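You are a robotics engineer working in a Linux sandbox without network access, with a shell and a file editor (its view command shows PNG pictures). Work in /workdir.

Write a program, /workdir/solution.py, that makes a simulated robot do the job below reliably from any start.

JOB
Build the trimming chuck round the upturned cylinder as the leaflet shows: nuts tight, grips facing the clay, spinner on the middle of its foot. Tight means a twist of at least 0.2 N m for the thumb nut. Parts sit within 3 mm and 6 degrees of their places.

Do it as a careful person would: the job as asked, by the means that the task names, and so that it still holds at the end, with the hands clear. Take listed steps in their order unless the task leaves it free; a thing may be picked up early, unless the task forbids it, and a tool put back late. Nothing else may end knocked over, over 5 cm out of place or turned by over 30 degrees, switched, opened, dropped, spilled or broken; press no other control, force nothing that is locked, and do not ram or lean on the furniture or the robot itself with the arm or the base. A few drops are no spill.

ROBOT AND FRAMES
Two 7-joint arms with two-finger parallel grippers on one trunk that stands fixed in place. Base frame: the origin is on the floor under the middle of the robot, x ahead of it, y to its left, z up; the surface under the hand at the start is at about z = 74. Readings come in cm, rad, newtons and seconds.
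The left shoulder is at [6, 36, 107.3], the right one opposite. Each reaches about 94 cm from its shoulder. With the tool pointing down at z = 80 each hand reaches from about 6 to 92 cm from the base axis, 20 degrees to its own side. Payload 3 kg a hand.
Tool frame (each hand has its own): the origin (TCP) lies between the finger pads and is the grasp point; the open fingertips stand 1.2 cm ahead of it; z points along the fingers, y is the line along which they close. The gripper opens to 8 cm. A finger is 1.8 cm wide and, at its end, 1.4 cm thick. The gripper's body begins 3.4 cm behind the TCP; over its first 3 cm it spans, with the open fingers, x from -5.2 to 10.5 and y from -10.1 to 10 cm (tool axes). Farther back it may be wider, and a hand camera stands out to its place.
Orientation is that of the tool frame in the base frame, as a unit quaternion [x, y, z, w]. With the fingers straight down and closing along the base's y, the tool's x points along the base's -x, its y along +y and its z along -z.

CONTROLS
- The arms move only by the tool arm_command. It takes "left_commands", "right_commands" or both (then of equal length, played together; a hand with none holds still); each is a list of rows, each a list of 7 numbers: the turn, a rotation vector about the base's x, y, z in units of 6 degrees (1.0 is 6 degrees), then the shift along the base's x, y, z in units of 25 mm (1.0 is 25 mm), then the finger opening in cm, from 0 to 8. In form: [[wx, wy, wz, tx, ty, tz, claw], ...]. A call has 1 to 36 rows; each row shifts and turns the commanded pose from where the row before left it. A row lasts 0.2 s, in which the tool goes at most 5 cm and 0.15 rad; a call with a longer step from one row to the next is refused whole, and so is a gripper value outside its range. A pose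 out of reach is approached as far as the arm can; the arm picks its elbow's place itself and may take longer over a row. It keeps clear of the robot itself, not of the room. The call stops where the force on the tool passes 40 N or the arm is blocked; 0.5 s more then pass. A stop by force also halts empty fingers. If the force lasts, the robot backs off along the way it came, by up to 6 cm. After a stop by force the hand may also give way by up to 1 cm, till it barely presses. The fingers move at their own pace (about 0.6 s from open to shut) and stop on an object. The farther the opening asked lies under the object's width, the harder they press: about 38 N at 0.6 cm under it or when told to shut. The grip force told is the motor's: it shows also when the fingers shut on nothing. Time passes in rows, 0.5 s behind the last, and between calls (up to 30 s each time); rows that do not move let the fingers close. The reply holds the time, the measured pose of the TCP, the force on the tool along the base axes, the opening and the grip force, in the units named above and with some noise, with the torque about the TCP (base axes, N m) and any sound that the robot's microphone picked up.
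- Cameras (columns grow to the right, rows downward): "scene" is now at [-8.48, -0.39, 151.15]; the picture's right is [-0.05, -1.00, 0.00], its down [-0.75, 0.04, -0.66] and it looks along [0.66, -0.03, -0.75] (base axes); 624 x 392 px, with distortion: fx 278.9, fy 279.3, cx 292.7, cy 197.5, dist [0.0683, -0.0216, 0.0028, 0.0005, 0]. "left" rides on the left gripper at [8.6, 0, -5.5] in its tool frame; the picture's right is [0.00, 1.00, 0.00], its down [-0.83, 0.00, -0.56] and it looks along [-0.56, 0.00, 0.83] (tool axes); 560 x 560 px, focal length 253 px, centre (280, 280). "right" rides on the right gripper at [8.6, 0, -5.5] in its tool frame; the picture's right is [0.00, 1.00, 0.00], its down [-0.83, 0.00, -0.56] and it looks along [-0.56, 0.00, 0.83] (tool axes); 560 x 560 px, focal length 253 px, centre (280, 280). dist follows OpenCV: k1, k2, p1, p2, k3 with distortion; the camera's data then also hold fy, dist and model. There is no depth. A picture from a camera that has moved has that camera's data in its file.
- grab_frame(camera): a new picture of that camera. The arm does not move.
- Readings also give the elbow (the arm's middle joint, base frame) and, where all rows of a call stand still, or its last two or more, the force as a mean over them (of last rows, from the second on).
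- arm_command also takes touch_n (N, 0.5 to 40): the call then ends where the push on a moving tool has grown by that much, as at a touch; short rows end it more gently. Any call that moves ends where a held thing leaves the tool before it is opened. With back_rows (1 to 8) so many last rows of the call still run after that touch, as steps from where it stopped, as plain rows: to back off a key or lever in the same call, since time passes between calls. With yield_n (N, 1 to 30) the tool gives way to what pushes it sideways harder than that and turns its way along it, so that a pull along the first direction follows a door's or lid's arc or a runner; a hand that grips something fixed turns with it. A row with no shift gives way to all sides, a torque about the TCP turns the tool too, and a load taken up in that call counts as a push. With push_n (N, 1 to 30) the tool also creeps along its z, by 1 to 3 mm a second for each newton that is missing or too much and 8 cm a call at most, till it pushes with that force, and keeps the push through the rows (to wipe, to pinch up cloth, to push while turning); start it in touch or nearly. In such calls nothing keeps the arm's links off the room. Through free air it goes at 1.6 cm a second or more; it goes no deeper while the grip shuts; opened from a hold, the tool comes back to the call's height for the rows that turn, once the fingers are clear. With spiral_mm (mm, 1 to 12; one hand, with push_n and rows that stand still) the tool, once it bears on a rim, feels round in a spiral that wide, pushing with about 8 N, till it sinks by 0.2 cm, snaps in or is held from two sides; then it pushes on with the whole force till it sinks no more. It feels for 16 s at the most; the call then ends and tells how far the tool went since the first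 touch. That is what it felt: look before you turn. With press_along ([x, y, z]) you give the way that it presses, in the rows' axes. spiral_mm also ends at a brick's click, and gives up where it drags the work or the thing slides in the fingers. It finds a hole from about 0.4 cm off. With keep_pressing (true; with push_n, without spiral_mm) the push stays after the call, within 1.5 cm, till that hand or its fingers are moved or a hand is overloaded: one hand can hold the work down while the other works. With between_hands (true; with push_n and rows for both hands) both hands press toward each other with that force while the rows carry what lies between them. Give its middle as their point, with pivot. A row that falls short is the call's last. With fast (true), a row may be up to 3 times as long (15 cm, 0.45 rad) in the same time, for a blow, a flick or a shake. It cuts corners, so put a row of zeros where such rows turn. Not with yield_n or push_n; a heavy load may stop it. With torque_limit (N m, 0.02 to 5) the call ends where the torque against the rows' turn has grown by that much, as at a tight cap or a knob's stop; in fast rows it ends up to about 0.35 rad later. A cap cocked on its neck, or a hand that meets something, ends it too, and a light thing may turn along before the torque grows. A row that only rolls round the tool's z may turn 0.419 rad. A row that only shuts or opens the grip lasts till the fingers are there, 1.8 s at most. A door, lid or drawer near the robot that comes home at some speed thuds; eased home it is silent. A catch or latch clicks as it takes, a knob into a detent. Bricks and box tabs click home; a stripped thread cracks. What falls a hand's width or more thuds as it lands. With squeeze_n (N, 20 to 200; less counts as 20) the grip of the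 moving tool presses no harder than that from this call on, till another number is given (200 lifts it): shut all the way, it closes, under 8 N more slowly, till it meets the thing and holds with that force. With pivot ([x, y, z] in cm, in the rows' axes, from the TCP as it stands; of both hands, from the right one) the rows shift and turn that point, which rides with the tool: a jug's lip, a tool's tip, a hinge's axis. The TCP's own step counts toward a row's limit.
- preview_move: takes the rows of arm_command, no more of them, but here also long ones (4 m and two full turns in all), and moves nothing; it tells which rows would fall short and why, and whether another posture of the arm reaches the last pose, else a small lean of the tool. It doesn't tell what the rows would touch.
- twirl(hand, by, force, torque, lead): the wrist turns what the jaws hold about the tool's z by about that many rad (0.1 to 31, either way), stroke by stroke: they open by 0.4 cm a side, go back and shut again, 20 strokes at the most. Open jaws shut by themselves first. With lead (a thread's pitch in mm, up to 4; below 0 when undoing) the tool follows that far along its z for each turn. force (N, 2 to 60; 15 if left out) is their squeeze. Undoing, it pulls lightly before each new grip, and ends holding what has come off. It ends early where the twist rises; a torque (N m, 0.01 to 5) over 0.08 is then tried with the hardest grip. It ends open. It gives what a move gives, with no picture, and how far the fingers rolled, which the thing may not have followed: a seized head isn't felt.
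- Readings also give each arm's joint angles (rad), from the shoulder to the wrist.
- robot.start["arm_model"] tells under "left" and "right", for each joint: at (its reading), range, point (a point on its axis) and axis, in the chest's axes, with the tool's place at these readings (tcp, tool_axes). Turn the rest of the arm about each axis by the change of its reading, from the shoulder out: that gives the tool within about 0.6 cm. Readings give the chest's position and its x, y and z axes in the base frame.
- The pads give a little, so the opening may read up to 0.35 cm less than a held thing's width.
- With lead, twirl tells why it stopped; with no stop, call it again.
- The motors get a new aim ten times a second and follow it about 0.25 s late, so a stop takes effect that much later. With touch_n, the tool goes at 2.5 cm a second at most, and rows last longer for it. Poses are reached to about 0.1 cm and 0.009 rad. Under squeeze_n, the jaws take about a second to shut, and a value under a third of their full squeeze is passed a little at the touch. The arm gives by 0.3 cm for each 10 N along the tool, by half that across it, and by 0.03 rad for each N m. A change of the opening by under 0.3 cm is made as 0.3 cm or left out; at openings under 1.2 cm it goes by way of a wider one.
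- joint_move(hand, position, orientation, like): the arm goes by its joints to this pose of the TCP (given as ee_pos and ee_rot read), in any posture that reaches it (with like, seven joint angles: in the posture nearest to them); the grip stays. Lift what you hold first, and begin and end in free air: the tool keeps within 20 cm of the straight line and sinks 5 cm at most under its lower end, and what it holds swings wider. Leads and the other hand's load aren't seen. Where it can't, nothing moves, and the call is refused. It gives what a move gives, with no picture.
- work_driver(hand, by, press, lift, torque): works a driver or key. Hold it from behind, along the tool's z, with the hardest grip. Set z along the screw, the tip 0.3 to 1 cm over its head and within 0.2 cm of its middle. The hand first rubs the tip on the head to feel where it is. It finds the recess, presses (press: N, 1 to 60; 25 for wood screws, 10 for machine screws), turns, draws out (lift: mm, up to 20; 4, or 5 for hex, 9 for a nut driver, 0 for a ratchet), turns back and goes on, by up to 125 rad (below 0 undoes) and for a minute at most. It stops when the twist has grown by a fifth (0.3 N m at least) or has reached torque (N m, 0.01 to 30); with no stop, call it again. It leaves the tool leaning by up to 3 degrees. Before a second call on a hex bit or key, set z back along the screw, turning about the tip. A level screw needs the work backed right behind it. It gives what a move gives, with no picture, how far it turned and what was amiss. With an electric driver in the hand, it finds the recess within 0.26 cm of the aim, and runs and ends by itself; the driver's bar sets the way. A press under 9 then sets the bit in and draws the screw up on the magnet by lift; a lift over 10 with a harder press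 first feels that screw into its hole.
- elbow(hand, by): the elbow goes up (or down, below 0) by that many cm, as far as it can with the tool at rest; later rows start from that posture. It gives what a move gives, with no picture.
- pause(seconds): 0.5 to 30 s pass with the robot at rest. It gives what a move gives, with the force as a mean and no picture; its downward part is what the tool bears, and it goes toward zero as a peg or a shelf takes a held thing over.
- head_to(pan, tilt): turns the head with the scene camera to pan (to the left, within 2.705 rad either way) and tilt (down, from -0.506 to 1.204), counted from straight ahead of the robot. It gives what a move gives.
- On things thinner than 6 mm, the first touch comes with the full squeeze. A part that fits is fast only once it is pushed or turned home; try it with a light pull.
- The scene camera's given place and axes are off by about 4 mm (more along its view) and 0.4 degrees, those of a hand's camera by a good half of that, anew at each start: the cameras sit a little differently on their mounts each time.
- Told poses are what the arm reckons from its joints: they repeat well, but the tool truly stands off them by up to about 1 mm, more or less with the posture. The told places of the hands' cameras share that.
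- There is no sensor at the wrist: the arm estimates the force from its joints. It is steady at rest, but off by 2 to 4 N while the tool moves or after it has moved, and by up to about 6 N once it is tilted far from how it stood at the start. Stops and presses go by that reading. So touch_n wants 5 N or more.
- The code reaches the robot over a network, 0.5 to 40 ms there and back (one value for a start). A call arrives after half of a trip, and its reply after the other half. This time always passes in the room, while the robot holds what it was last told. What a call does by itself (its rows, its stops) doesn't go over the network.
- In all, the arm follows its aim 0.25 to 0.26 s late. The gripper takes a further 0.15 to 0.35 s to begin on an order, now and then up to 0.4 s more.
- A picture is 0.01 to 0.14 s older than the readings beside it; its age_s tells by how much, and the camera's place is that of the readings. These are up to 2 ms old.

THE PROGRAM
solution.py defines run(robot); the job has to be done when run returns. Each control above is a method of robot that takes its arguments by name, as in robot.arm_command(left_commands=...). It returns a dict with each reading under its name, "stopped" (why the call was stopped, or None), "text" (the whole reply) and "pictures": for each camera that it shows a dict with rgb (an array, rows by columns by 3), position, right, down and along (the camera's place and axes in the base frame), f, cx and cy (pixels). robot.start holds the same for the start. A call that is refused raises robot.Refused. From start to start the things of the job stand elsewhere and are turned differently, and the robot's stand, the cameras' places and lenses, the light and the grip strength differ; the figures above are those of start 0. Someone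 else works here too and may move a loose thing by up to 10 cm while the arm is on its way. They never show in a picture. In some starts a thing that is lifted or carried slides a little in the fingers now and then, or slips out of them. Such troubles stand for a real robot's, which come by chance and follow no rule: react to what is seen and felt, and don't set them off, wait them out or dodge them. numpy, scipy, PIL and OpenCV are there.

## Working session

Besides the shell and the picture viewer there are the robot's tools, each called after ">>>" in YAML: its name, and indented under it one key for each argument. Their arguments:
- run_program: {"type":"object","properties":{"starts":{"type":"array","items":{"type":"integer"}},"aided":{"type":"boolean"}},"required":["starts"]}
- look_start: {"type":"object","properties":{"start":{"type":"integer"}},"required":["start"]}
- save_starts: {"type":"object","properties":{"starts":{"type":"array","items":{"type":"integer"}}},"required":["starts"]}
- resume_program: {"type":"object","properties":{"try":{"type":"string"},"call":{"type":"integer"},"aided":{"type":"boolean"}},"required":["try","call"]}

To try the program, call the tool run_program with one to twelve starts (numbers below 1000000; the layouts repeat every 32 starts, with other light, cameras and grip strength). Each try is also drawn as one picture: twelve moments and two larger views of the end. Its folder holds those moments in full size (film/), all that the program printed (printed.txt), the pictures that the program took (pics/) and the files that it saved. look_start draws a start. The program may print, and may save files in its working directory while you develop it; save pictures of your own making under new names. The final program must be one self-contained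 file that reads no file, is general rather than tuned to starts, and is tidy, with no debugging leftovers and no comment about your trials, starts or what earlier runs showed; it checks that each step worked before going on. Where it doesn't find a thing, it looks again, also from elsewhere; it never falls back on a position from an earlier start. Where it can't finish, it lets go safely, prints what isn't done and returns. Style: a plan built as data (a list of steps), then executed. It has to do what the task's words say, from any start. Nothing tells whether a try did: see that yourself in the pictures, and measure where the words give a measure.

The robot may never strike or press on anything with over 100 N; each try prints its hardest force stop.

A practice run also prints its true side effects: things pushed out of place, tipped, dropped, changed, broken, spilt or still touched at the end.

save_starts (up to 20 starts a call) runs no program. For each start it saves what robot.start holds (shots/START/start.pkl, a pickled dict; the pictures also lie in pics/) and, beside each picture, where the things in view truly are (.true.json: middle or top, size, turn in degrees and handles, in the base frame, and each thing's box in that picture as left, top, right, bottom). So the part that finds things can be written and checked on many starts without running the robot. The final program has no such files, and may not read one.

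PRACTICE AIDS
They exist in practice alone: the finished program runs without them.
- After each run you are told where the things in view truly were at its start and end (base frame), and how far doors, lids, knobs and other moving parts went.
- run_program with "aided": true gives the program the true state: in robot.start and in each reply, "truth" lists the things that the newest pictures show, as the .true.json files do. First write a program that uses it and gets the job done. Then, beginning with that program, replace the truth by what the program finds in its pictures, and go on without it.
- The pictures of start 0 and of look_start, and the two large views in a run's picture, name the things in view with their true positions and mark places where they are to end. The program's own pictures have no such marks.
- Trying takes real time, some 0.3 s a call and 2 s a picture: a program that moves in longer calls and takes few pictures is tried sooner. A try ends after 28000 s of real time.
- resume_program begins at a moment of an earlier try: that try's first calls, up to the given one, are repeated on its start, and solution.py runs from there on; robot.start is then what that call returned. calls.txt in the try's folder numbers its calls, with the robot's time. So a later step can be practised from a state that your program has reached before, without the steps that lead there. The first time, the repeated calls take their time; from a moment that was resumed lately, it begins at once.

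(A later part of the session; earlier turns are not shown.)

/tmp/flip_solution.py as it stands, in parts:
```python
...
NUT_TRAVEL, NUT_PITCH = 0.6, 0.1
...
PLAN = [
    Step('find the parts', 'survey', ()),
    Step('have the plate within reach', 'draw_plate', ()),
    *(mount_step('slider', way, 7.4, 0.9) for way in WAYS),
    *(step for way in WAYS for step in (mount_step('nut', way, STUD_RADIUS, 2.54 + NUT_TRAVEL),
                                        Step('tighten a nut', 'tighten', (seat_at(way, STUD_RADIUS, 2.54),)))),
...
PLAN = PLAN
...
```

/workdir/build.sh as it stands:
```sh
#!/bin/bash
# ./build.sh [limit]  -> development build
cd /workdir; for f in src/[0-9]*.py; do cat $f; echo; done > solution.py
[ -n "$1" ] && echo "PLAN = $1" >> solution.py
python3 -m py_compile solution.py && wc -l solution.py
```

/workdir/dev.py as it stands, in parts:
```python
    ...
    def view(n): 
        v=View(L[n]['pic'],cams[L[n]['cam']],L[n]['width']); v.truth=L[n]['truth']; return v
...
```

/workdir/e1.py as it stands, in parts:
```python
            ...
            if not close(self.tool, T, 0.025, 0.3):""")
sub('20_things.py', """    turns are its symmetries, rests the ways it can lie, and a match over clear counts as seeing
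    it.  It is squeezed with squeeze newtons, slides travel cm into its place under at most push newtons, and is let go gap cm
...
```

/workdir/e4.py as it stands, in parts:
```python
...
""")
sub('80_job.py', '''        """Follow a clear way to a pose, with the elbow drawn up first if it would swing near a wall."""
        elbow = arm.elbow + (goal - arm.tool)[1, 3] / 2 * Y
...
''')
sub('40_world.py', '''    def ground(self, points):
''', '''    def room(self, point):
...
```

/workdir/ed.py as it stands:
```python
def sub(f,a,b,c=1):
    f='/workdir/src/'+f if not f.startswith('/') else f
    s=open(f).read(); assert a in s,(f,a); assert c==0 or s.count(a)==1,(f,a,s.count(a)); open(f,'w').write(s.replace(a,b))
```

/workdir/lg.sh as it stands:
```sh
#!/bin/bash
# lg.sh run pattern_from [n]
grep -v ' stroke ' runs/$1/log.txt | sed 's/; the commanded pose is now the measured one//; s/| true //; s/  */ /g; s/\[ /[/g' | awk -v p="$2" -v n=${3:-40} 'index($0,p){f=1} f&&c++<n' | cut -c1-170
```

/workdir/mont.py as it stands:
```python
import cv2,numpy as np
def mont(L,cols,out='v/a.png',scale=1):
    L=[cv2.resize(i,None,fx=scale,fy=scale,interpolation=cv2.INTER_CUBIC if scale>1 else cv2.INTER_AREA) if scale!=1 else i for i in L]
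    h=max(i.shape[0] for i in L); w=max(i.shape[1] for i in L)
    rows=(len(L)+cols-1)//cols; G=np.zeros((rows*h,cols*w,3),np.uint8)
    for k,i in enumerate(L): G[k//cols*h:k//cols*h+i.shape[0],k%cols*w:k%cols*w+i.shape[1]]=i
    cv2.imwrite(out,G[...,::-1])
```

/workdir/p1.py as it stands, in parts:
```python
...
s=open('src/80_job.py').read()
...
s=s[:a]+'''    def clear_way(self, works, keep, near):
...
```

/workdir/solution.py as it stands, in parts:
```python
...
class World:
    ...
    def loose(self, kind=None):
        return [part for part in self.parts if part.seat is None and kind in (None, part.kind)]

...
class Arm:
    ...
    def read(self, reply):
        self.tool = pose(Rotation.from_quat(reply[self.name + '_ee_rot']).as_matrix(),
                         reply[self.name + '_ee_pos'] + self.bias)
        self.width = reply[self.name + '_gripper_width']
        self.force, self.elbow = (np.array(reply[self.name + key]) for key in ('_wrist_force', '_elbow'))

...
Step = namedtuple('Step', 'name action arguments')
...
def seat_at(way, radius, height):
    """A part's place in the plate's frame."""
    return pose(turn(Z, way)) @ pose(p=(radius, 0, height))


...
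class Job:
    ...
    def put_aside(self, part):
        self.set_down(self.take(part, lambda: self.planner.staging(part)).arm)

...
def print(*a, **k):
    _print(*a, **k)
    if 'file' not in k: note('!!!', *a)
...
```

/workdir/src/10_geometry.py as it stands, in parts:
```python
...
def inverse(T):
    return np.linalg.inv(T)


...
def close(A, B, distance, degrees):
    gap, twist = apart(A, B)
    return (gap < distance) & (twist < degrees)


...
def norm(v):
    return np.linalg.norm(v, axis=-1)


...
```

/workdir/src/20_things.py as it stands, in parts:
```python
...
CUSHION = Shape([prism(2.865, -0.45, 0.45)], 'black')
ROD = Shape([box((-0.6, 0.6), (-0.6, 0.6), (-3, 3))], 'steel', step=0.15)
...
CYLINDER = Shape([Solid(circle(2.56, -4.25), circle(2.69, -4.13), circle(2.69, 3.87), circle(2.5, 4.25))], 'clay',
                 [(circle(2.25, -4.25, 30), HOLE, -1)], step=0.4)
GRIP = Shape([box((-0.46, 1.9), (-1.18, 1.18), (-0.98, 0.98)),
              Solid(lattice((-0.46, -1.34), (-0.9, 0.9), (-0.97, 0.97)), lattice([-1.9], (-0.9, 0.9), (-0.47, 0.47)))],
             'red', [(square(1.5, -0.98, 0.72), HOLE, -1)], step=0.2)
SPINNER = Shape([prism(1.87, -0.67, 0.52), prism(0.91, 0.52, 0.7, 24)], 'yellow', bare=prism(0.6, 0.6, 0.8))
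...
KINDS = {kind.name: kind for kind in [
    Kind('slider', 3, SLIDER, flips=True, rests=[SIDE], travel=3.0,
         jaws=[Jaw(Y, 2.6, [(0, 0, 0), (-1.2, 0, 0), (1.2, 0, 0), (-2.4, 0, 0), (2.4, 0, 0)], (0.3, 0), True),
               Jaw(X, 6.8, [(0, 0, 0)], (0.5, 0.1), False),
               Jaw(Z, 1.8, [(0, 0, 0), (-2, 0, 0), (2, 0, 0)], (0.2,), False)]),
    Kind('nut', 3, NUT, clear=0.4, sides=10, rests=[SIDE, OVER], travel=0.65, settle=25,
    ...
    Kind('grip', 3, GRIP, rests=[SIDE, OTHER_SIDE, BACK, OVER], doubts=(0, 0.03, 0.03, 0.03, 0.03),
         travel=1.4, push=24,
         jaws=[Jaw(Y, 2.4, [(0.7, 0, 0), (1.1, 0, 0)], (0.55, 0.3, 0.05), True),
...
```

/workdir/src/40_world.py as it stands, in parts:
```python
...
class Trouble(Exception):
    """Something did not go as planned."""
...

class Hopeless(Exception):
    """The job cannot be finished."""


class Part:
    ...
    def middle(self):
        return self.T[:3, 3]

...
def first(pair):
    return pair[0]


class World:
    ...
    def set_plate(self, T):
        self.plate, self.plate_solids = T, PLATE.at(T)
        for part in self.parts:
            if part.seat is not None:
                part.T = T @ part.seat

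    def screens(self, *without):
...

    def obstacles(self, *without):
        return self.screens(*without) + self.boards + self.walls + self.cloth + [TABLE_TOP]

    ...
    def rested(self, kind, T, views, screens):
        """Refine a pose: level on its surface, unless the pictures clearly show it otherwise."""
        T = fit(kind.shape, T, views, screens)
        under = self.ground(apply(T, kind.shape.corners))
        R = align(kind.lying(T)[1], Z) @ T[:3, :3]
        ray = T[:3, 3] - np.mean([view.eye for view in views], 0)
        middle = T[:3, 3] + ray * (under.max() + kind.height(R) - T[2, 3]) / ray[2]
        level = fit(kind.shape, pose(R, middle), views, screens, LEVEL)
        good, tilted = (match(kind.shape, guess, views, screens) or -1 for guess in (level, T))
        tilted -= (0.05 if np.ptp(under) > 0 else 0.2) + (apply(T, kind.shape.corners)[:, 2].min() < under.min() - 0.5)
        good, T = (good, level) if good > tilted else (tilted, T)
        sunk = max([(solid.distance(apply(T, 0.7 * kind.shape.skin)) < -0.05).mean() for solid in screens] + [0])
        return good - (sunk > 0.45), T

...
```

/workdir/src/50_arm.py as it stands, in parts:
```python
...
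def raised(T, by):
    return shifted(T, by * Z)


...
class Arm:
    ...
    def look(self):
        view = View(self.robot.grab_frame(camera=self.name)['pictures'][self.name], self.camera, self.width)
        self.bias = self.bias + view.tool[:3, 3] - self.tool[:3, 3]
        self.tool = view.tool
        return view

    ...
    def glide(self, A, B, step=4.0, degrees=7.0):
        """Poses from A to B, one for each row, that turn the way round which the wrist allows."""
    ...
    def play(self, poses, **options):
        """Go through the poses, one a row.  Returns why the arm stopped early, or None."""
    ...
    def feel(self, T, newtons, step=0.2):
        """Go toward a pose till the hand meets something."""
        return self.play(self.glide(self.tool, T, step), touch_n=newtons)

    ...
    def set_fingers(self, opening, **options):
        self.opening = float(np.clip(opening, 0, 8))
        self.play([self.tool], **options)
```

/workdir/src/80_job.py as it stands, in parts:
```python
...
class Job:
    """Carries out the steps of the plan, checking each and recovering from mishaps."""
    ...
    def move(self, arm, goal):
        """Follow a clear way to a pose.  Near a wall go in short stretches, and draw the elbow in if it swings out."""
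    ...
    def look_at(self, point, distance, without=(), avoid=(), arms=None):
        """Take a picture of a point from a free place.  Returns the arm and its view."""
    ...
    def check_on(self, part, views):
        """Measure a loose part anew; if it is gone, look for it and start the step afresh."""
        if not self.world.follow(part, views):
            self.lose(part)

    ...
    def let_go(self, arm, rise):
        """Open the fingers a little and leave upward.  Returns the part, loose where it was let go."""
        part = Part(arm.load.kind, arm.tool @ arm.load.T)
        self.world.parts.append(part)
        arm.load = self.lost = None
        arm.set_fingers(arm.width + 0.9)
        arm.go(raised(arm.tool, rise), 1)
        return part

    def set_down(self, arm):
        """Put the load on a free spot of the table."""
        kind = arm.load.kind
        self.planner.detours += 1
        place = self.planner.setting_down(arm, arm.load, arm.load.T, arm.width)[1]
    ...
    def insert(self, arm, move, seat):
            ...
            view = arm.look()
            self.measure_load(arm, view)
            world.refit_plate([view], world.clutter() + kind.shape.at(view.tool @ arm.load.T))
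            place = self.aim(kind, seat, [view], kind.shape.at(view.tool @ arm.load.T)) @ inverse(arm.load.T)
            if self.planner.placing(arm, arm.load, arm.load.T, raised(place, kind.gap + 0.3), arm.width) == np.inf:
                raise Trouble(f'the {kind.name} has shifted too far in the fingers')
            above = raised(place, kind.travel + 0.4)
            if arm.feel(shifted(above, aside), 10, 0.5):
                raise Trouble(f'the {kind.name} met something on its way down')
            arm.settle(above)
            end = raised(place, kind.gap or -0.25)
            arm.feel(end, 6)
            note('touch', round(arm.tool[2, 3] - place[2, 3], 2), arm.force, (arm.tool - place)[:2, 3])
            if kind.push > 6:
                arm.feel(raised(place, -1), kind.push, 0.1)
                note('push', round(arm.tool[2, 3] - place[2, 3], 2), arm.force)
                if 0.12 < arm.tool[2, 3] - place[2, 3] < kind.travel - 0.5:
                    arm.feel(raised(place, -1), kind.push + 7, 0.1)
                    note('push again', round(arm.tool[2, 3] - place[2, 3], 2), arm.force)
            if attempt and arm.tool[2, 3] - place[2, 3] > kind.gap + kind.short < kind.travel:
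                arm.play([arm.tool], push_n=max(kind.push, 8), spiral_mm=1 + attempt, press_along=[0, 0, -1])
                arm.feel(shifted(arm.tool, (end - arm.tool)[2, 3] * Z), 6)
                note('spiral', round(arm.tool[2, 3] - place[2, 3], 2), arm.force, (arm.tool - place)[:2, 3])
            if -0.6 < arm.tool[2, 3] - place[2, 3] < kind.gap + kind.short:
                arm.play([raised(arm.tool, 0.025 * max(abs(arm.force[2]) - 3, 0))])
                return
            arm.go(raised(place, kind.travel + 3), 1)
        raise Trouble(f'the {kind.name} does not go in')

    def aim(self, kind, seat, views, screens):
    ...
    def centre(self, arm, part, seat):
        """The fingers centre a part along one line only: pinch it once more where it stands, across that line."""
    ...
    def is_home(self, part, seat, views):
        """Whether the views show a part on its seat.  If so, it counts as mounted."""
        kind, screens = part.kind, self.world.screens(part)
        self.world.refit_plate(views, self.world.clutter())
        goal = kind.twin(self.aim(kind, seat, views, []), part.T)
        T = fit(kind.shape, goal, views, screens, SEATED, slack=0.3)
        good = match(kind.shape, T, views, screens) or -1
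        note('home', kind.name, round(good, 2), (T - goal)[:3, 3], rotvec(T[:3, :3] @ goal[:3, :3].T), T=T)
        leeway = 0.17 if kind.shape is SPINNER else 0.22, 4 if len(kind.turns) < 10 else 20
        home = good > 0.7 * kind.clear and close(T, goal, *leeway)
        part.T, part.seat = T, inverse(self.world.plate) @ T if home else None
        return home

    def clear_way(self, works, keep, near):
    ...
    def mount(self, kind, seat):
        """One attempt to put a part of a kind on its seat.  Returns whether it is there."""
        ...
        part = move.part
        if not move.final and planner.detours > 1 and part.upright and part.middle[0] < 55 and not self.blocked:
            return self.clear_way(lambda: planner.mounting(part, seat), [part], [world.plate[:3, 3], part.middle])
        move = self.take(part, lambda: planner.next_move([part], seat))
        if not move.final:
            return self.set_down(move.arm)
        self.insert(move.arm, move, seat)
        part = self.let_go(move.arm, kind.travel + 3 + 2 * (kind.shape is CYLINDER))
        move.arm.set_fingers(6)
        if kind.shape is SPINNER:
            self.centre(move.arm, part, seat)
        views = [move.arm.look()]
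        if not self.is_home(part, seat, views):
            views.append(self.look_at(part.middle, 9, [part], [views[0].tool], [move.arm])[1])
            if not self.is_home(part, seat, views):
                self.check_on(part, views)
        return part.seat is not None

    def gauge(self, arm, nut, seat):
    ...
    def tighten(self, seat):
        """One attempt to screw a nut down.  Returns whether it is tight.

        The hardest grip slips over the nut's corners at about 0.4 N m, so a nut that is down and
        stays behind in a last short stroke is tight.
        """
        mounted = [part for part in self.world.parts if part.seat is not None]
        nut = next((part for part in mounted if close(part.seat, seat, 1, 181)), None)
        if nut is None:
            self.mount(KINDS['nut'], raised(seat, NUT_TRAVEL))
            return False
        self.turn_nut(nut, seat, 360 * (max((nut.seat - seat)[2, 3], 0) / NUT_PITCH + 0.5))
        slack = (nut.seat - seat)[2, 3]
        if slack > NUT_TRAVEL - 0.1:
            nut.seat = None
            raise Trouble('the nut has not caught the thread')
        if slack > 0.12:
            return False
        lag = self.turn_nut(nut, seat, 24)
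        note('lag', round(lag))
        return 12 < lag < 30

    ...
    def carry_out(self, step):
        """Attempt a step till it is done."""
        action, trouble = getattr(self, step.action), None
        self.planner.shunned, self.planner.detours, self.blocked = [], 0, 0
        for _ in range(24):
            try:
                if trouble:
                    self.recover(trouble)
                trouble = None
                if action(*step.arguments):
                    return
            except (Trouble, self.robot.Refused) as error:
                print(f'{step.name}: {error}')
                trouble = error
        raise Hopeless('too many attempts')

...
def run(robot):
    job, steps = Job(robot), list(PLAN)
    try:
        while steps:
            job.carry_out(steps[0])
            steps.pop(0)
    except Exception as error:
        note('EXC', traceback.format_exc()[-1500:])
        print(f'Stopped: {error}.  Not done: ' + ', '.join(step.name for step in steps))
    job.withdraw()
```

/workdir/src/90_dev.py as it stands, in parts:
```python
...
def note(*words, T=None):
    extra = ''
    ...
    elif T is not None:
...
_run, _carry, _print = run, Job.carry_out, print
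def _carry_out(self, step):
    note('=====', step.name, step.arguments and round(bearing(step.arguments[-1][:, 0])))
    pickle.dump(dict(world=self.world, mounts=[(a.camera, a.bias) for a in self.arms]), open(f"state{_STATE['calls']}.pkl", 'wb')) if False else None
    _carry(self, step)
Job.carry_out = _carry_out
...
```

```bash
cd /workdir && cat > e5.py <<'E'
from ed import sub
sub('40_world.py', '''class Hopeless(Exception):''', '''class Jammed(Trouble):
    """A part does not go in, so those that are mounted have to be checked."""


class Hopeless(Exception):''')
sub('40_world.py', '''        good, T = (good, level) if good > tilted else (tilted, T)
''', '''        good, T = max(good, tilted), level if good > tilted or close(level, T, 0.35, 3) else T
''')
sub('40_world.py', '''    def obstacles(self, *without):''', '''    def mounted(self):
        return [part for part in self.parts if part.seat is not None]

    def occupant(self, seat):
        return next((part for part in self.mounted() if close(part.seat, seat, 1, 181)), None)

    def obstacles(self, *without):''')
sub('40_world.py', '''        for part in self.parts:
            if part.seat is not None:
                part.T = T @ part.seat
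''', '''        for part in self.mounted():
            part.T = T @ part.seat
''')
sub('20_things.py', 'travel=1.4, push=24,', 'travel=1.4, push=24, short=0.8,')
sub('80_job.py', '''                raise Trouble(f'the {kind.name} met something on its way down')''', '''                raise Jammed(f'the {kind.name} met something on its way down')''')
sub('80_job.py', '''        raise Trouble(f'the {kind.name} does not go in')
''', '''        raise Jammed(f'the {kind.name} does not go in')

    def press(self, arm, newtons):
        """Push the part under the hand fully home with the shut fingers."""
        above = arm.tool
        arm.set_fingers(0, squeeze_n=20)
        arm.feel(raised(above, -4), 6, 0.3)
        note('pressing', above[2, 3] - arm.tool[2, 3], arm.force)
        arm.feel(raised(arm.tool, -1.5), newtons, 0.1)
        note('pressed', above[2, 3] - arm.tool[2, 3], arm.force)
        arm.play(arm.glide(arm.tool, above, 1))
''')
sub('80_job.py', '''                if 0.12 < arm.tool[2, 3] - place[2, 3] < kind.travel - 0.5:
                    arm.feel(raised(place, -1), kind.push + 7, 0.1)
                    note('push again', round(arm.tool[2, 3] - place[2, 3], 2), arm.force)
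''', '')
sub('80_job.py', '''        leeway = 0.17 if kind.shape is SPINNER else 0.22, 4 if len(kind.turns) < 10 else 20
        home = good > 0.7 * kind.clear and close(T, goal, *leeway)
        part.T, part.seat = T, inverse(self.world.plate) @ T if home else None
        return home
''', '''        leeway = {SPINNER: 0.17, GRIP: 0.3}.get(kind.shape, 0.22), 4 if len(kind.turns) < 10 else 20
        home = good > 0.7 * kind.clear and close(T, goal, *leeway)
        part.T, part.seat = T, inverse(self.world.plate) @ T if home else None
        return home

    def confirm(self, part, seat, arm, view):
        """Whether a part is on its seat, if need be in a second view.  If not, find out where it is."""
        views = [view]
        if not self.is_home(part, seat, views):
            views.append(self.look_at(part.middle, 9, [part], [view.tool], [arm])[1])
            if not self.is_home(part, seat, views):
                self.check_on(part, views)
        return part.seat is not None

    def review(self):
        """Check those mounted parts that nothing holds down."""
        mounted = self.world.mounted()
        for part in mounted:
            covered = any(norm((other.middle - part.middle)[:2]) < 1 < other.middle[2] - part.middle[2]
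                          for other in mounted)
            if part.kind.shape in (CUSHION, ROD, CYLINDER) and not covered:
                self.confirm(part, part.seat, *self.look_at(part.middle, 9, [part]))
''')
sub('80_job.py', '''        move.arm.set_fingers(6)
        if kind.shape is SPINNER:
            self.centre(move.arm, part, seat)
        views = [move.arm.look()]
        if not self.is_home(part, seat, views):
            views.append(self.look_at(part.middle, 9, [part], [views[0].tool], [move.arm])[1])
            if not self.is_home(part, seat, views):
                self.check_on(part, views)
        return part.seat is not None
''', '''        if kind.shape is GRIP:
            self.press(move.arm, kind.push)
        move.arm.set_fingers(6)
        if kind.shape is SPINNER:
            self.centre(move.arm, part, seat)
        return self.confirm(part, seat, move.arm, move.arm.look())
''')
sub('80_job.py', '''        mounted = [part for part in self.world.parts if part.seat is not None]
        nut = next((part for part in mounted if close(part.seat, seat, 1, 181)), None)
        if nut is None:
            self.mount(KINDS['nut'], raised(seat, NUT_TRAVEL))
            return False
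''', '''        nut = self.world.occupant(seat)
''')
sub('80_job.py', '''            self.lost = None

    def carry_out(self, step):
        """Attempt a step till it is done."""
        action, trouble = getattr(self, step.action), None
''', '''            self.lost = None
        if isinstance(trouble, Jammed):
            self.review()

    def carry_out(self, step, done):
        """Attempt a step till it is done.  A part of the steps before that has come off is put back first."""
        action, trouble = getattr(self, step.action), None
        mounts = [earlier.arguments for earlier in done if earlier.action == 'mount']
''')
sub('80_job.py', '''                if action(*step.arguments):
                    return
''', '''                vacant = [(kind, seat) for kind, seat in mounts if not self.world.occupant(seat)]
                if vacant:
                    self.mount(*vacant[0])
                elif action(*step.arguments):
                    return
''')
sub('80_job.py', '''    job, steps = Job(robot), list(PLAN)
    try:
        while steps:
            job.carry_out(steps[0])
            steps.pop(0)
''', '''    job, done = Job(robot), []
    try:
        for step in PLAN:
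            job.carry_out(step, done)
            done.append(step)
''')
sub('80_job.py', "for step in steps))", "for step in PLAN[len(done):]))")
sub('90_dev.py', 'def _carry_out(self, step):', 'def _carry_out(self, step, done):')
sub('90_dev.py', '_carry(self, step)', '_carry(self, step, done)')
E
python e5.py && grep -n 'class Shape' -A25 src/10_geometry.py | head -50; grep -n 'def close' -A6 src/10_geometry.py; sed -n 1,55p src/60_planner.py; sed -n 142,195p src/60_planner.py
```

```text
169:class Shape:
170-    """What a thing looks like: convex solids, a colour, and marks on its level faces.
171-
172-    A mark is (outline, sort, side): a dark HOLE or a thin dark LINE, on a face that looks up
173-    (side 1) or down (side -1).  What lies within the solid bare lacks the colour.  Steel mirrors
174-    its surroundings, so only the face that is turned up stands out.
175-    """
176-
177-    def __init__(self, solids, colour=None, marks=(), step=0.25, marks_only=False, bare=None):
178-        self.solids, self.colour = solids, colour
179-        self.corners = np.vstack([s.corners for s in solids])
180-        self.radius = norm(self.corners).max()
181-        lines = [(a, b, n, m, n + m, SMOOTH if n @ m > 0.9 else CREASE)
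182-                 for s in solids for a, b, n, m in s.edges if not marks_only]
183-        for outline, sort, side in marks:
184-            lines += [(a, b, side * Z, side * Z, (a + b) / 2 - outline.mean(0), sort)
185-                      for a, b in zip(outline, np.roll(outline, 1, 0))]
186-        rows = []
187-        for a, b, n, m, out, sort in lines:
188-            count = max(1, round(norm(b - a) / step))
189-            rows += [np.r_[a + (b - a) * (k + 0.5) / count, unit(b - a), n, m, unit(out), norm(b - a) / count, sort]
190-                     for k in range(count)]
191-        rows = np.array(rows)
192-        rows = rows[self.distance(rows[:, :3] + 0.03 * rows[:, 12:15] + 0.01 * rows[:, 6:9]) > 0]
193-        self.rim, self.vectors = rows[:, :3], rows[:, 3:15].reshape(-1, 4, 3)
194-        self.length, self.sort = rows[:, 15], rows[:, 16].astype(int)
57:def close(A, B, distance, degrees):
58-    gap, twist = apart(A, B)
59-    return (gap < distance) & (twist < degrees)
60-
61-
62-def apply(T, points):
63-    return np.asarray(points) @ T[:3, :3].T + T[:3, 3]
# ------------------------------------------------------------------- choosing grasps and ways

# A Move takes a part with the tool at pick and lets it go with the tool at place: on its seat
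# if it is final, else on a free spot of the table.  held is the part's pose in the tool frame.
Move = namedtuple('Move', 'cost part arm pick opening width held place final')
Holds = namedtuple('Holds', 'tool held width opening exact cost')
PITCHES = span(56, 8)
NUT_OPENING = 3.5
EASY_REACH, PLATE_LEEWAY = 81.5, (3.9, 20)


def holds_on(part):
    """All the ways to close the fingers on a part.  A part that is taken askew turns into line with them."""
    kind, rows = part.kind, []
    for jaw, T, sign in itertools.product(kind.jaws, part.T @ kind.turns, (1, -1)):
        axis = sign * T[:3, :3] @ jaw.axis
        if abs(axis[2]) > 0.55:
            continue
        lines = [axis] + [unit(axis * [1, 1, 0])] * int(abs(axis[2]) > 0.15)
        if len(kind.turns) < 24 and jaw.width < 3:
            lines += [turn(Z, twist) @ lines[-1] for twist in span(30, 10) if 0 < abs(twist) * len(kind.turns) <= 180]
        pitch, depth, play = lattice(PITCHES, jaw.depths, (0.9, 0.45)).T
        rise = 1.2 * np.cos(np.radians(pitch)) + 0.9 * np.abs(np.sin(np.radians(pitch))) - depth
        for line, (rank, centre) in itertools.product(lines, enumerate(apply(T, jaw.centres))):
            up, askew = unit(Z - line * line[2]), angle(axis, line)
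            tool = pose(np.c_[np.cross(up, line), line, -up] @ turn(Y, pitch), centre + np.outer(rise, up))
            lined_up = pose(align(axis, line), centre) @ shifted(part.T, -centre)
            cost = (lean(tool) / 22) ** 2 + 1.5 * (jaw.depths[0] - depth) + 0.9 - play + 0.2 * rank + askew / 8
            opening = np.minimum(jaw.width + 2 * play + askew / 15, 8)
            width, exact = np.full(len(cost), jaw.width), np.full(len(cost), jaw.exact and askew < 1)
            rows.append(np.c_[tool.reshape(-1, 16), (inverse(tool) @ lined_up).reshape(-1, 16),
                              width, opening, exact, cost])
    rows = np.vstack(rows)
    rows = rows[np.unique((rows[:, np.r_[:16, 32:34]] * 50).round(), axis=0, return_index=True)[1]]
    return Holds(rows[:, :16].reshape(-1, 4, 4), rows[:, 16:32].reshape(-1, 4, 4), *rows[:, 32:].T)


def approach(tool):
    return np.array([tool, backed(tool, 2), backed(tool, 5), raised(tool, 2)])


def cheapest(costs, surcharge, tries=2500):
    """The index and sum of the least cost plus surcharge, which is dear to compute; (None, inf) if none."""
    best, least = None, np.inf
    for flat in np.argsort(costs, axis=None)[:tries]:
        index = np.unravel_index(flat, costs.shape)
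        if costs[index] + (0 if best is None else 0.3) >= least:
            break
        total = costs[index] + surcharge(*index)
        if total < least:
            best, least = index, total
    return best, least


class Planner:
    def free_spots(self, part):
        """The clearest spots on the table before the plate, where both arms reach."""
        spots = lattice(np.arange(40, 54, 2), np.arange(-16, 28, 2), [TABLE + 0.5])
        room = np.min([solid.distance(spots) for solid in self.world.obstacles(part) if solid is not TABLE_TOP], 0)
        values = np.minimum(room, 11) - 0.1 * np.abs(spots[:, 1] - 4) + 10
        return [spot - 0.5 * Z for spot in itertools.islice(peaks(np.where(room > 4, values, 0), spots, 8, 0), 3)]

    def release_costs(self, kind, held):
        """For each hold and each pitch of the tool: what it costs to let the part go like that."""
        pitches = span(60, 3)
        ups = (DOWN @ turn(Y, pitches))[:, 2] @ held[..., :3, :3]
        tilts = np.degrees(np.arccos(np.clip([(ups @ twins.T).max(-1) for twins in kind.ups], -1, 1)))
        turns_left = np.array([angle(rest[2], Z) / 90 for rest in kind.rests])[tilts.argmin(0)]
        tilt = tilts.min(0)
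        cost = 20 * turns_left + 2 * (tilt / kind.settle) ** 2 + (pitches / 30) ** 2
        return pitches, np.where(tilt < kind.settle, cost, np.inf), turns_left

    def setting_down(self, arm, part, held, width):
        """The best tool pose to set a held part down on the table, as (cost, pose)."""
        pitches, costs, _ = self.release_costs(part.kind, held)
        spots = self.free_spots(part)
        choices = lattice(range(len(pitches)), range(0, 360, 30), range(len(spots)), (0.05, 0.4, 0.8))
        pitch, spot, drop = choices[:, 0].astype(int), choices[:, 2].astype(int), choices[:, 3]
        if not spots:
            return np.inf, None
        R = turn(Z, choices[:, 1]) @ DOWN @ turn(Y, pitches[pitch]) @ held[:3, :3]
        height = -(R[:, 2] @ part.kind.shape.corners.T).min(1)
        tools = pose(R, np.array(spots)[spot] + np.outer(height + drop, Z)) @ inverse(held)
        costs = np.minimum(costs, 60 + (pitches / 30) ** 2)[pitch] + self.effort(arm, tools) + 0.3 * spot + 3 * drop
        index, cost = cheapest(costs, lambda k: self.placing(arm, part, held, tools[k], width), 400)
        return cost, index and tools[index]

    def staging(self, part):
        """The best move that takes a part to a free spot, as near upright as one move can, or None."""
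        holds, moves = holds_on(part), []
        least = self.release_costs(part.kind, holds.held)[1].min(1)
        for arm in self.arms:
            picking, known = self.pick_checker(arm, part, holds), {}

            def surcharge(k):
                if picking(k) == np.inf:
                    return np.inf
                key = (inverse(holds.held[k])[2] * 20).round().astype(int).tobytes()
                if key not in known:
                    known[key] = self.setting_down(arm, part, holds.held[k], holds.width[k])[0]
                return picking(k) + max(known[key] - least[k] - 1, 0)

            index, cost = cheapest(holds.cost + least + self.effort(arm, holds.tool), surcharge)
            if index:
                k = index[0]
                moves.append(Move(cost + 5 - 0.8 * least[k], part, arm, holds.tool[k], holds.opening[k],
                                  holds.width[k], holds.held[k], None, False))
        return min(moves, key=first, default=None)
```

```bash
cd /workdir && ./build.sh && cat >> solution.py <<'E'
def _sabotage(self):
    rod = self.world.occupant(seat_at(0, 5.4, 3.0)); keep = rod.T, rod.seat
    rod.seat = None
    self.put_aside(rod)
    new = self.world.loose(KINDS['rod'])[0]; new.T, new.seat = keep
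    return True
Job.sabotage = _sabotage
PLAN = PLAN[:5] + PLAN[11:15] + [Step('sabotage', 'sabotage', ())] + PLAN[15:]
E
python - <<'E'
exec(open('/workdir/dev.py').read())
print([s.name for s in PLAN[:5] + PLAN[11:15]], [s.name for s in PLAN[15:]])
E
```

```text
2026 solution.py
['find the parts', 'have the plate within reach', 'mount a slider', 'mount a slider', 'mount a slider', 'mount a cushion', 'mount a rod', 'mount a rod', 'mount a rod'] ['mount a cylinder', 'mount a grip', 'mount a grip', 'mount a grip', 'mount a spinner']
```

>>> run_program:
  starts: [90,93,95,70]
  aided: true

```text
start 90: the program ran to its end; ended at 821 s after 528 calls; force stops 5, the hardest at 46 N; side effects: none; picture: runs/038_start90/film.png
truly, at the start (base frame, cm): chuck plate middle [68.4, 0.9, 76.6], turned -90.0 degrees; chuck slider middle [44.1, 31.0, 74.9], turned 29.0 degrees; chuck rod middle [81.0, 36.0, 77.9], turned -90.0 degrees; rubber grip middle [65.6, -17.9, 75.9], turned 27.0 degrees; chuck slider middle [71.0, 29.5, 75.8], turned 0.0 degrees; chuck rod middle [81.0, 29.5, 77.9], turned -90.0 degrees; rubber grip middle [60.8, -23.6, 75.9], turned 118.0 degrees; chuck slider middle [93.9, 33.7, 74.9], turned 120.0 degrees; chuck rod middle [81.0, 23.0, 77.9], turned -90.0 degrees; rubber grip middle [82.9, -30.5, 75.9], turned 174.0 degrees; rim cushion middle [80.0, -22.2, 75.4], turned -169.0 degrees; leather-hard cylinder middle [69.8, -41.2, 76.7], turned 176.0 degrees; trimming spinner middle [71.5, -28.5, 75.6], turned -90.0 degrees; thumb nut middle [54.6, 22.2, 74.7], turned 12.0 degrees; thumb nut middle [73.6, 46.4, 74.7], turned -178.0 degrees; thumb nut middle [59.4, 29.7, 75.6], turned -19.0 degrees
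truly, at the end (base frame, cm): chuck plate middle [68.4, 0.9, 76.6], turned -90.0 degrees; chuck slider middle [64.7, 7.3, 77.1], turned 120.0 degrees; chuck rod middle [40.1, 7.1, 74.6], turned 92.0 degrees; rubber grip middle [44.2, 7.4, 75.0], turned -151.0 degrees; chuck slider middle [75.8, 0.9, 77.1], turned 0.0 degrees; chuck rod middle [65.8, -3.8, 79.2], turned -120.0 degrees; rubber grip middle [46.3, -6.0, 75.0], turned 0.0 degrees; chuck slider middle [64.8, -5.5, 77.1], turned -120.0 degrees; chuck rod middle [65.7, 5.6, 79.2], turned -60.0 degrees; rubber grip middle [82.9, -30.5, 75.9], turned 174.0 degrees; rim cushion middle [68.5, 1.0, 76.7], turned -166.0 degrees; leather-hard cylinder middle [68.4, 0.9, 81.4], turned -169.0 degrees; trimming spinner middle [71.5, -28.5, 75.6], turned -90.0 degrees; thumb nut middle [54.6, 22.2, 74.7], turned 12.0 degrees; thumb nut middle [73.6, 46.4, 74.7], turned -178.0 degrees; thumb nut middle [59.4, 29.7, 75.6], turned -19.0 degrees
mount a grip: the grip does not go in
mount a grip: the right arm did not get there: stopped in row 13 (right hand): the force on the tool passed its limit at 40 N (the readings are from after the stop); the commanded pose is now the measured one
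mount a grip: the right arm did not get there: it fell short
mount a grip: the right arm did not get there: it fell short
mount a grip: the right arm did not get there: stopped in row 2 (right hand): the force on the tool passed its limit at 43 N (the readings are from after the stop); the commanded pose is now the measured one
mount a grip: the right arm did not get there: stopped in row 3 (right hand): the force on the tool passed its limit at 46 N (the readings are from after the stop); the commanded pose is now the measured one
mount a grip: the right arm did not get there: stopped in row 4 (right hand): the force on the tool passed its limit at 44 N (the readings are from after the stop); the commanded pose is now the measured one
mount a grip: the right arm did not get there: stopped in row 3 (right hand): the force on the tool passed its limit at 41 N (the readings are from after the stop); the commanded pose is now the measured one
mount a grip: the grip is not where it was
mount a grip: the grip does not go in
mount a grip: the rod is not where it was
mount a grip: the rod is not where it was
mount a grip: the rod is not where it was
mount a grip: the way is blocked
mount a grip: the way is blocked
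mount a grip: the way is blocked
Stopped: the way is blocked.  Not done: mount a grip, mount a grip, mount a grip, mount a spinner
t 820 calls 528 pics 97 real 1217 cpu 104 elbow -48.2

start 93: the program ran to its end; ended at 776 s after 460 calls; force stops 2, the hardest at 41 N; side effects: none; picture: runs/038_start93/film.png
truly, at the start (base frame, cm): chuck plate middle [71.0, -3.7, 76.6], turned -85.0 degrees; chuck slider middle [61.1, 33.0, 75.8], turned -128.0 degrees; chuck rod middle [77.8, 30.6, 77.9], turned -88.0 degrees; rubber grip middle [70.5, -47.6, 75.0], turned 117.0 degrees; chuck slider middle [68.0, 23.8, 75.8], turned 2.0 degrees; chuck rod middle [78.0, 24.2, 77.9], turned -88.0 degrees; rubber grip middle [77.9, -35.9, 75.9], turned 45.0 degrees; chuck slider middle [91.1, 37.2, 74.9], turned 23.0 degrees; chuck rod middle [78.2, 17.7, 77.9], turned -88.0 degrees; rubber grip middle [91.0, -35.5, 75.0], turned 149.0 degrees; rim cushion middle [73.9, -22.7, 75.4], turned 9.0 degrees; leather-hard cylinder middle [82.1, -27.2, 79.1], turned -5.0 degrees; trimming spinner middle [71.5, -33.5, 75.6], turned -90.0 degrees; thumb nut middle [76.8, 39.0, 74.7], turned -45.0 degrees; thumb nut middle [64.9, 43.6, 74.7], turned -169.0 degrees; thumb nut middle [69.8, 38.7, 74.7], turned 54.0 degrees
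truly, at the end (base frame, cm): chuck plate middle [71.0, -3.7, 76.6], turned -85.0 degrees; chuck slider middle [78.4, -3.0, 77.1], turned 5.0 degrees; chuck rod middle [40.0, 1.2, 74.6], turned -90.0 degrees; rubber grip middle [40.0, 9.9, 75.0], turned 0.0 degrees; chuck slider middle [66.7, 2.4, 77.1], turned 125.0 degrees; chuck rod middle [67.9, 0.7, 79.2], turned -55.0 degrees; rubber grip middle [45.2, -5.2, 75.0], turned 55.0 degrees; chuck slider middle [67.9, -10.4, 77.1], turned -115.0 degrees; chuck rod middle [68.7, -8.6, 79.2], turned -116.0 degrees; rubber grip middle [91.0, -35.5, 75.0], turned 149.0 degrees; rim cushion middle [71.0, -3.7, 76.7], turned 14.0 degrees; leather-hard cylinder middle [70.9, -3.7, 81.4], turned -3.0 degrees; trimming spinner middle [71.5, -33.5, 75.6], turned -90.0 degrees; thumb nut middle [76.8, 39.0, 74.7], turned -45.0 degrees; thumb nut middle [64.9, 43.6, 74.7], turned -169.0 degrees; thumb nut middle [69.8, 38.7, 74.7], turned 54.0 degrees
mount a grip: the grip does not go in
mount a grip: the right arm did not get there: stopped in row 14 (right hand): the force on the tool passed its limit at 41 N (the readings are from after the stop); the commanded pose is now the measured one
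mount a grip: the right arm did not get there: it fell short
mount a grip: the right arm did not get there: it fell short
mount a grip: the grip is not where it was
mount a grip: the grip does not go in
mount a grip: the rod is not where it was
mount a grip: the rod is not where it was
mount a grip: the rod is not where it was
mount a grip: the rod is not where it was
mount a grip: the rod is not where it was
mount a grip: the rod is not where it was
mount a grip: the way is blocked
mount a grip: the way is blocked
mount a grip: the way is blocked
Stopped: the way is blocked.  Not done: mount a grip, mount a grip, mount a grip, mount a spinner
t 776 calls 460 pics 93 real 1181 cpu 133 elbow -44.39

start 95: the program ran to its end; ended at 1089 s after 722 calls; force stops 7, the hardest at 40 N; side effects: none; picture: runs/038_start95/film.png
truly, at the start (base frame, cm): chuck plate middle [65.5, 8.0, 76.6], turned -90.0 degrees; chuck slider middle [82.2, 51.6, 74.9], turned 161.0 degrees; chuck rod middle [76.0, 41.0, 77.9], turned -90.0 degrees; rubber grip middle [60.5, -33.9, 75.0], turned -108.0 degrees; chuck slider middle [66.0, 34.5, 75.8], turned 0.0 degrees; chuck rod middle [76.0, 34.5, 77.9], turned -90.0 degrees; rubber grip middle [54.9, -6.7, 75.5], turned -70.0 degrees; chuck slider middle [47.5, 33.9, 74.9], turned 14.0 degrees; chuck rod middle [76.0, 28.0, 77.9], turned -90.0 degrees; rubber grip middle [68.4, -29.6, 75.7], turned 126.0 degrees; rim cushion middle [44.6, -13.8, 74.5], turned -78.0 degrees; leather-hard cylinder middle [72.1, -9.5, 79.1], turned -5.0 degrees; trimming spinner middle [66.5, -23.5, 75.6], turned -90.0 degrees; thumb nut middle [84.4, 34.3, 74.7], turned -162.0 degrees; thumb nut middle [46.7, 49.9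, 74.7], turned -3.0 degrees; thumb nut middle [75.6, 22.5, 74.7], turned 89.0 degrees
truly, at the end (base frame, cm): chuck plate middle [65.5, 8.0, 76.6], turned -90.0 degrees; chuck slider middle [61.9, 14.4, 77.1], turned 120.0 degrees; chuck rod middle [62.9, 12.6, 79.2], turned -60.0 degrees; rubber grip middle [63.2, 12.0, 81.8], turned 120.0 degrees; chuck slider middle [73.0, 8.0, 77.1], turned 0.0 degrees; chuck rod middle [62.9, 3.4, 79.2], turned -120.0 degrees; rubber grip middle [70.3, 7.9, 81.8], turned 0.0 degrees; chuck slider middle [61.8, 1.6, 77.1], turned -120.0 degrees; chuck rod middle [71.0, 8.0, 79.2], turned 90.0 degrees; rubber grip middle [63.2, 3.9, 81.8], turned -121.0 degrees; rim cushion middle [65.6, 8.0, 76.7], turned -18.0 degrees; leather-hard cylinder middle [65.5, 8.0, 81.4], turned -14.0 degrees; trimming spinner middle [65.7, 8.0, 86.4], turned -94.0 degrees; thumb nut middle [84.4, 34.3, 74.7], turned -162.0 degrees; thumb nut middle [46.7, 49.9, 74.7], turned -3.0 degrees; thumb nut middle [75.6, 22.5, 74.7], turned 89.0 degrees
mount a grip: the grip does not go in
mount a grip: the right arm did not get there: stopped in row 12 (right hand): the force on the tool passed its limit at 40 N (the readings are from after the stop); the commanded pose is now the measured one
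mount a grip: the right arm did not get there: stopped in row 2 (right hand): the force on the tool passed its limit at 40 N (the readings are from after the stop); the commanded pose is now the measured one
mount a grip: the right arm did not get there: stopped in row 2 (right hand): the force on the tool passed its limit at 40 N (the readings are from after the stop); the commanded pose is now the measured one
mount a grip: the right arm did not get there: stopped in row 2 (right hand): the force on the tool passed its limit at 40 N (the readings are from after the stop); the commanded pose is now the measured one
mount a grip: the right arm did not get there: stopped in row 10 (right hand): the force on the tool passed its limit at 40 N (the readings are from after the stop); the commanded pose is now the measured one
mount a grip: the right arm did not get there: stopped in row 10 (right hand): the force on the tool passed its limit at 40 N (the readings are from after the stop); the commanded pose is now the measured one
mount a grip: the right arm did not get there: stopped in row 10 (right hand): the force on the tool passed its limit at 40 N (the readings are from after the stop); the commanded pose is now the measured one
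mount a grip: the right fingers met something
mount a grip: the right fingers met something
mount a grip: the grip does not go in
mount a grip: the rod is not where it was
mount a grip: the rod is not where it was
mount a grip: the rod is not where it was
mount a grip: the rod is not where it was
mount a grip: the rod has shifted too far in the fingers
t 1089 calls 722 pics 123 real 1793 cpu 124 elbow -42.72

start 70: the program ran to its end; ended at 1232 s after 785 calls; force stops 0; side effects: none; picture: runs/038_start70/film.png
truly, at the start (base frame, cm): chuck plate middle [64.4, 16.5, 76.6], turned -88.0 degrees; chuck slider middle [67.4, 50.6, 75.8], turned 167.0 degrees; chuck rod middle [76.0, 51.0, 77.9], turned -90.0 degrees; rubber grip middle [47.9, -22.4, 75.0], turned -8.0 degrees; chuck slider middle [66.0, 44.5, 75.8], turned 0.0 degrees; chuck rod middle [76.0, 44.5, 77.9], turned -90.0 degrees; rubber grip middle [73.0, -25.9, 75.0], turned -144.0 degrees; chuck slider middle [48.5, 35.4, 74.9], turned -7.0 degrees; chuck rod middle [76.0, 38.0, 77.9], turned -90.0 degrees; rubber grip middle [80.6, -16.5, 75.6], turned 139.0 degrees; rim cushion middle [41.8, -5.8, 74.5], turned 36.0 degrees; leather-hard cylinder middle [64.8, -3.6, 79.1], turned -163.0 degrees; trimming spinner middle [66.5, -13.5, 75.6], turned -90.0 degrees; thumb nut middle [67.2, 31.6, 74.7], turned -101.0 degrees; thumb nut middle [74.5, 60.0, 74.7], turned 25.0 degrees; thumb nut middle [45.9, 30.7, 74.7], turned 75.0 degrees
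truly, at the end (base frame, cm): chuck plate middle [64.4, 16.5, 76.6], turned -88.0 degrees; chuck slider middle [60.5, 22.7, 77.1], turned 123.0 degrees; chuck rod middle [61.6, 21.0, 79.2], turned -57.0 degrees; rubber grip middle [62.3, 12.3, 81.8], turned -118.0 degrees; chuck slider middle [61.0, 9.9, 77.1], turned -118.0 degrees; chuck rod middle [61.9, 11.7, 79.2], turned -118.0 degrees; rubber grip middle [69.2, 16.8, 81.8], turned 2.0 degrees; chuck slider middle [71.8, 16.9, 77.1], turned 2.0 degrees; chuck rod middle [69.9, 16.8, 79.2], turned 2.0 degrees; rubber grip middle [62.0, 20.4, 81.8], turned 123.0 degrees; rim cushion middle [64.4, 16.5, 76.7], turned 100.0 degrees; leather-hard cylinder middle [64.5, 16.5, 81.4], turned -161.0 degrees; trimming spinner middle [64.5, 16.5, 86.4], turned -90.0 degrees; thumb nut middle [67.2, 31.6, 74.7], turned -101.0 degrees; thumb nut middle [45.9, 30.7, 74.7], turned 75.0 degrees; trimming board middle [66.0, -8.5, 74.4], turned -90.0 degrees
mount a slider: the slider is not where it was
mount a grip: the grip does not go in
mount a grip: the rod is not where it was
mount a grip: the grip is not where it was
t 1232 calls 785 pics 125 real 2013 cpu 249 elbow -36.89
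```

```bash
cd /workdir; ./lg.sh 038_start90 'mount a grip 0' 75 | cut -c1-150
```

```text
[487s c338 p65] ===== mount a grip 0 
[489s c340 p66] follow grip 1.17 0.18 0.17 grip err [-0.15 -0.09 0.06] yaw 27/27.0 tilt 0/0
[489s c340 p66] move grip right True 0.6 lean 0 0 open 4.2 
[492s c342 p67] follow grip 1.03 0.04 0.31 grip err [-0.16 -0.06 0.05] yaw 27/27.0 tilt 0/0
[503s c351 p67] gripped 2.26 [0.5 0.9 -0.9] 
[503s c352 p68] record 0.84 0.46 [-0.31 0. 0.21] [-0.01 -2.02 0.04] grip err [-0.14 -0. 0.05] yaw 26/27.0 tilt 0/0
[508s c355 p69] load [0.91 0.92 0.98 0.92 0.98] [-0. 0. 0.] [-0. 0. 0.] grip err [-0.12 0.07 0.05] yaw 1/1.0 tilt 0/0
[508s c355 p69] plate 0.78 0.02 0.11 
[515s c360 p69] touch -0.14 [-1. 2. 2.6] [0.05 0.02] 
[518s c361 p69] push -1.09 [-1.3 3.7 -0.3] 
[520s c363 p70] load [0.92 0.9 1.01 0.9 1.01] [0. -0. 0.] [0. -0. 0.] grip err [-0.15 0.01 0.08] yaw 1/1.0 tilt 0/0
[520s c363 p70] plate 0.77 0.03 0.05 
[528s c368 p70] touch -0.29 [-0.4 2.4 0.1] [-0.05 0.04] 
[530s c369 p70] push -1.02 [1. 1.8 1. ] 
[532s c371 p71] load [0.91 0.92 1.02 0.92 1.02] [0. -0. 0.] [-0. -0. -0.] grip err [-0.14 0.01 0.02] yaw 0/1.0 tilt 1/0
[532s c371 p71] plate 0.76 0.04 0.01 
[539s c375 p71] touch -0.21 [-0.4 0.4 -0.8] [0.01 0. ] 
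[541s c376 p71] push -1.09 [-0.3 1.3 0.3] 
[543s c377 p71] !!! mount a grip: the grip does not go in 
[546s c379 p71] set down 0 [40.75 4. 75.67] 
[549s c380 p71] STOP stopped in row 13 (right hand): the force on the tool passed its limit at 40 N (the readings are from after the stop) 
[549s c380 p71] !!! mount a grip: the right arm did not get there: stopped in row 13 (right hand): the force on the tool passed its limit at 40 N (the
[552s c382 p71] set down 3 [40.62 4.36 75.76] 
[555s c383 p71] !!! mount a grip: the right arm did not get there: it fell short 
[558s c385 p71] set down 3 [40.36 4.62 75.76] 
[559s c386 p71] !!! mount a grip: the right arm did not get there: it fell short 
[562s c388 p71] set down 3 [40. 4.72 75.76] 
[565s c390 p71] STOP stopped in row 2 (right hand): the force on the tool passed its limit at 43 N (the readings are from after the stop) 
[565s c390 p71] !!! mount a grip: the right arm did not get there: stopped in row 2 (right hand): the force on the tool passed its limit at 43 N (the 
[568s c392 p71] set down 3 [40. 4.72 75.76] 
[571s c394 p71] STOP stopped in row 3 (right hand): the force on the tool passed its limit at 46 N (the readings are from after the stop) 
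[571s c394 p71] !!! mount a grip: the right arm did not get there: stopped in row 3 (right hand): the force on the tool passed its limit at 46 N (the 
[574s c396 p71] set down 3 [40. 4.72 75.76] 
[577s c398 p71] STOP stopped in row 4 (right hand): the force on the tool passed its limit at 44 N (the readings are from after the stop) 
[577s c398 p71] !!! mount a grip: the right arm did not get there: stopped in row 4 (right hand): the force on the tool passed its limit at 44 N (the 
[580s c400 p71] set down 0 [40. 4.75 75.67] 
[584s c403 p71] STOP stopped in row 3 (right hand): the force on the tool passed its limit at 41 N (the readings are from after the stop) 
[584s c403 p71] !!! mount a grip: the right arm did not get there: stopped in row 3 (right hand): the force on the tool passed its limit at 41 N (the 
[587s c405 p71] set down 0 [40. 4.75 75.67] 
[597s c414 p72] follow grip -0.37 2.12 124.31 rod err [1.51 -1.61 0.38] yaw -146/92.0 tilt 0/90
[597s c414 p72] !!! mount a grip: the grip is not where it was 
[605s c420 p74] follow grip 0.88 0.11 0.48 grip err [-0.02 -0.16 0.06] yaw 118/118.0 tilt 0/0
[605s c420 p74] move grip right True 0.7 lean 0 0 open 4.2 
[607s c422 p75] follow grip 0.94 0.04 0.1 grip err [0.01 -0.15 0.06] yaw 118/118.0 tilt 0/0
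[619s c431 p75] gripped 2.26 [1.5 2.4 0.4] 
[619s c432 p76] record 1.03 0.05 [-0.33 0.01 0.3 ] [0.11 -2.2 -0.15] grip err [-0.01 -0.16 0.06] yaw 118/118.0 tilt 0/0
[627s c437 p77] load [0.99 0.98 1.02 0.98 1.02] [-0. 0. 0.] [0. 0. 0.] grip err [-0.25 0.06 0.1 ] yaw -0/0.0 tilt 0/0
[627s c437 p77] plate 0.78 0.03 0.01 
[634s c442 p77] touch -0.22 [-0.9 1.9 -0.9] [0.03 0.02] 
[637s c443 p77] push -1.02 [1. 1.3 -0.3] 
[639s c445 p78] load [0.96 0.96 1.06 0.96 1.06] [0. 0. 0.] [-0. 0. 0.] grip err [-0.25 0.04 0.11] yaw 0/0.0 tilt 0/0
[639s c445 p78] plate 0.76 0.01 0.06 
[647s c450 p78] touch -0.26 [-0.7 1.5 1. ] [-0.04 0.03] 
[649s c451 p78] push -0.95 [0.1 1.4 0.5] 
[651s c453 p79] load [0.96 0.96 1.11 0.96 1.11] [0. 0. 0.] [0. -0. -0.] grip err [-0.27 0.05 0.17] yaw 0/0.0 tilt 1/1
[651s c453 p79] plate 0.73 0.04 0.04 
[659s c458 p79] touch -0.17 [0.5 1. 0.5] [-0.01 -0. ] 
[661s c459 p79] push -0.97 [1.8 3. -0.8] 
[663s c460 p79] !!! mount a grip: the grip does not go in 
[666s c462 p79] set down 3 [46.7 -6.01 75.72] 
[681s c471 p80] plate 0.94 0.02 0.08 
[681s c471 p80] home rod 0.62 [-0.01 0. 0. ] [-0.18 -0.02 -0.56] rod err [-0.08 -0.07 0.02] yaw 30/-60.0 tilt 0/0
[682s c473 p81] plate 0.87 0.05 0.07 
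[682s c473 p81] home rod 0.75 [-0.01 0.01 0. ] [0.15 -0.04 1.49] rod err [-0.13 0.02 -0. ] yaw -29/-120.0 tilt 0/0
[684s c475 p82] plate 0.91 0.03 0.14 
[684s c475 p82] home rod 0.07 [0.19 0.08 0. ] [-0.03 0.12 -0.27] slider err [-1.87 0.07 2.1 ] yaw 1/0.0 tilt 0/0
[688s c477 p83] plate 0.9 0.02 0.19 
[688s c477 p83] home rod -0.11 [0.03 0.11 0. ] [-0.03 -0.02 -0.43] slider err [-2.01 0.09 2.07] yaw 1/0.0 tilt 0/0
[688s c477 p83] follow rod -0.05 0.21 2.12 slider err [-1.8 0.06 2.1 ] yaw 3/0.0 tilt 0/0
[688s c477 p83] !!! mount a grip: the rod is not where it was 
[705s c484 p85] follow rod 0.22 0.38 6.15 slider err [11.16 -9.18 -2.85] yaw 0/0.0 tilt 90/0
[705s c484 p85] !!! mount a grip: the rod is not where it was 
[720s c491 p87] follow rod 0.13 0.05 5.64 slider err [11.48 9.5 -0.1 ] yaw 45/0.0 tilt 0/0
[720s c491 p87] !!! mount a grip: the rod is not where it was 
[798s c514 p94] follow rod 0.38 0.02 12.56 slider err [12.45 -7.6 -0.1 ] yaw -18/0.0 tilt 0/0
```

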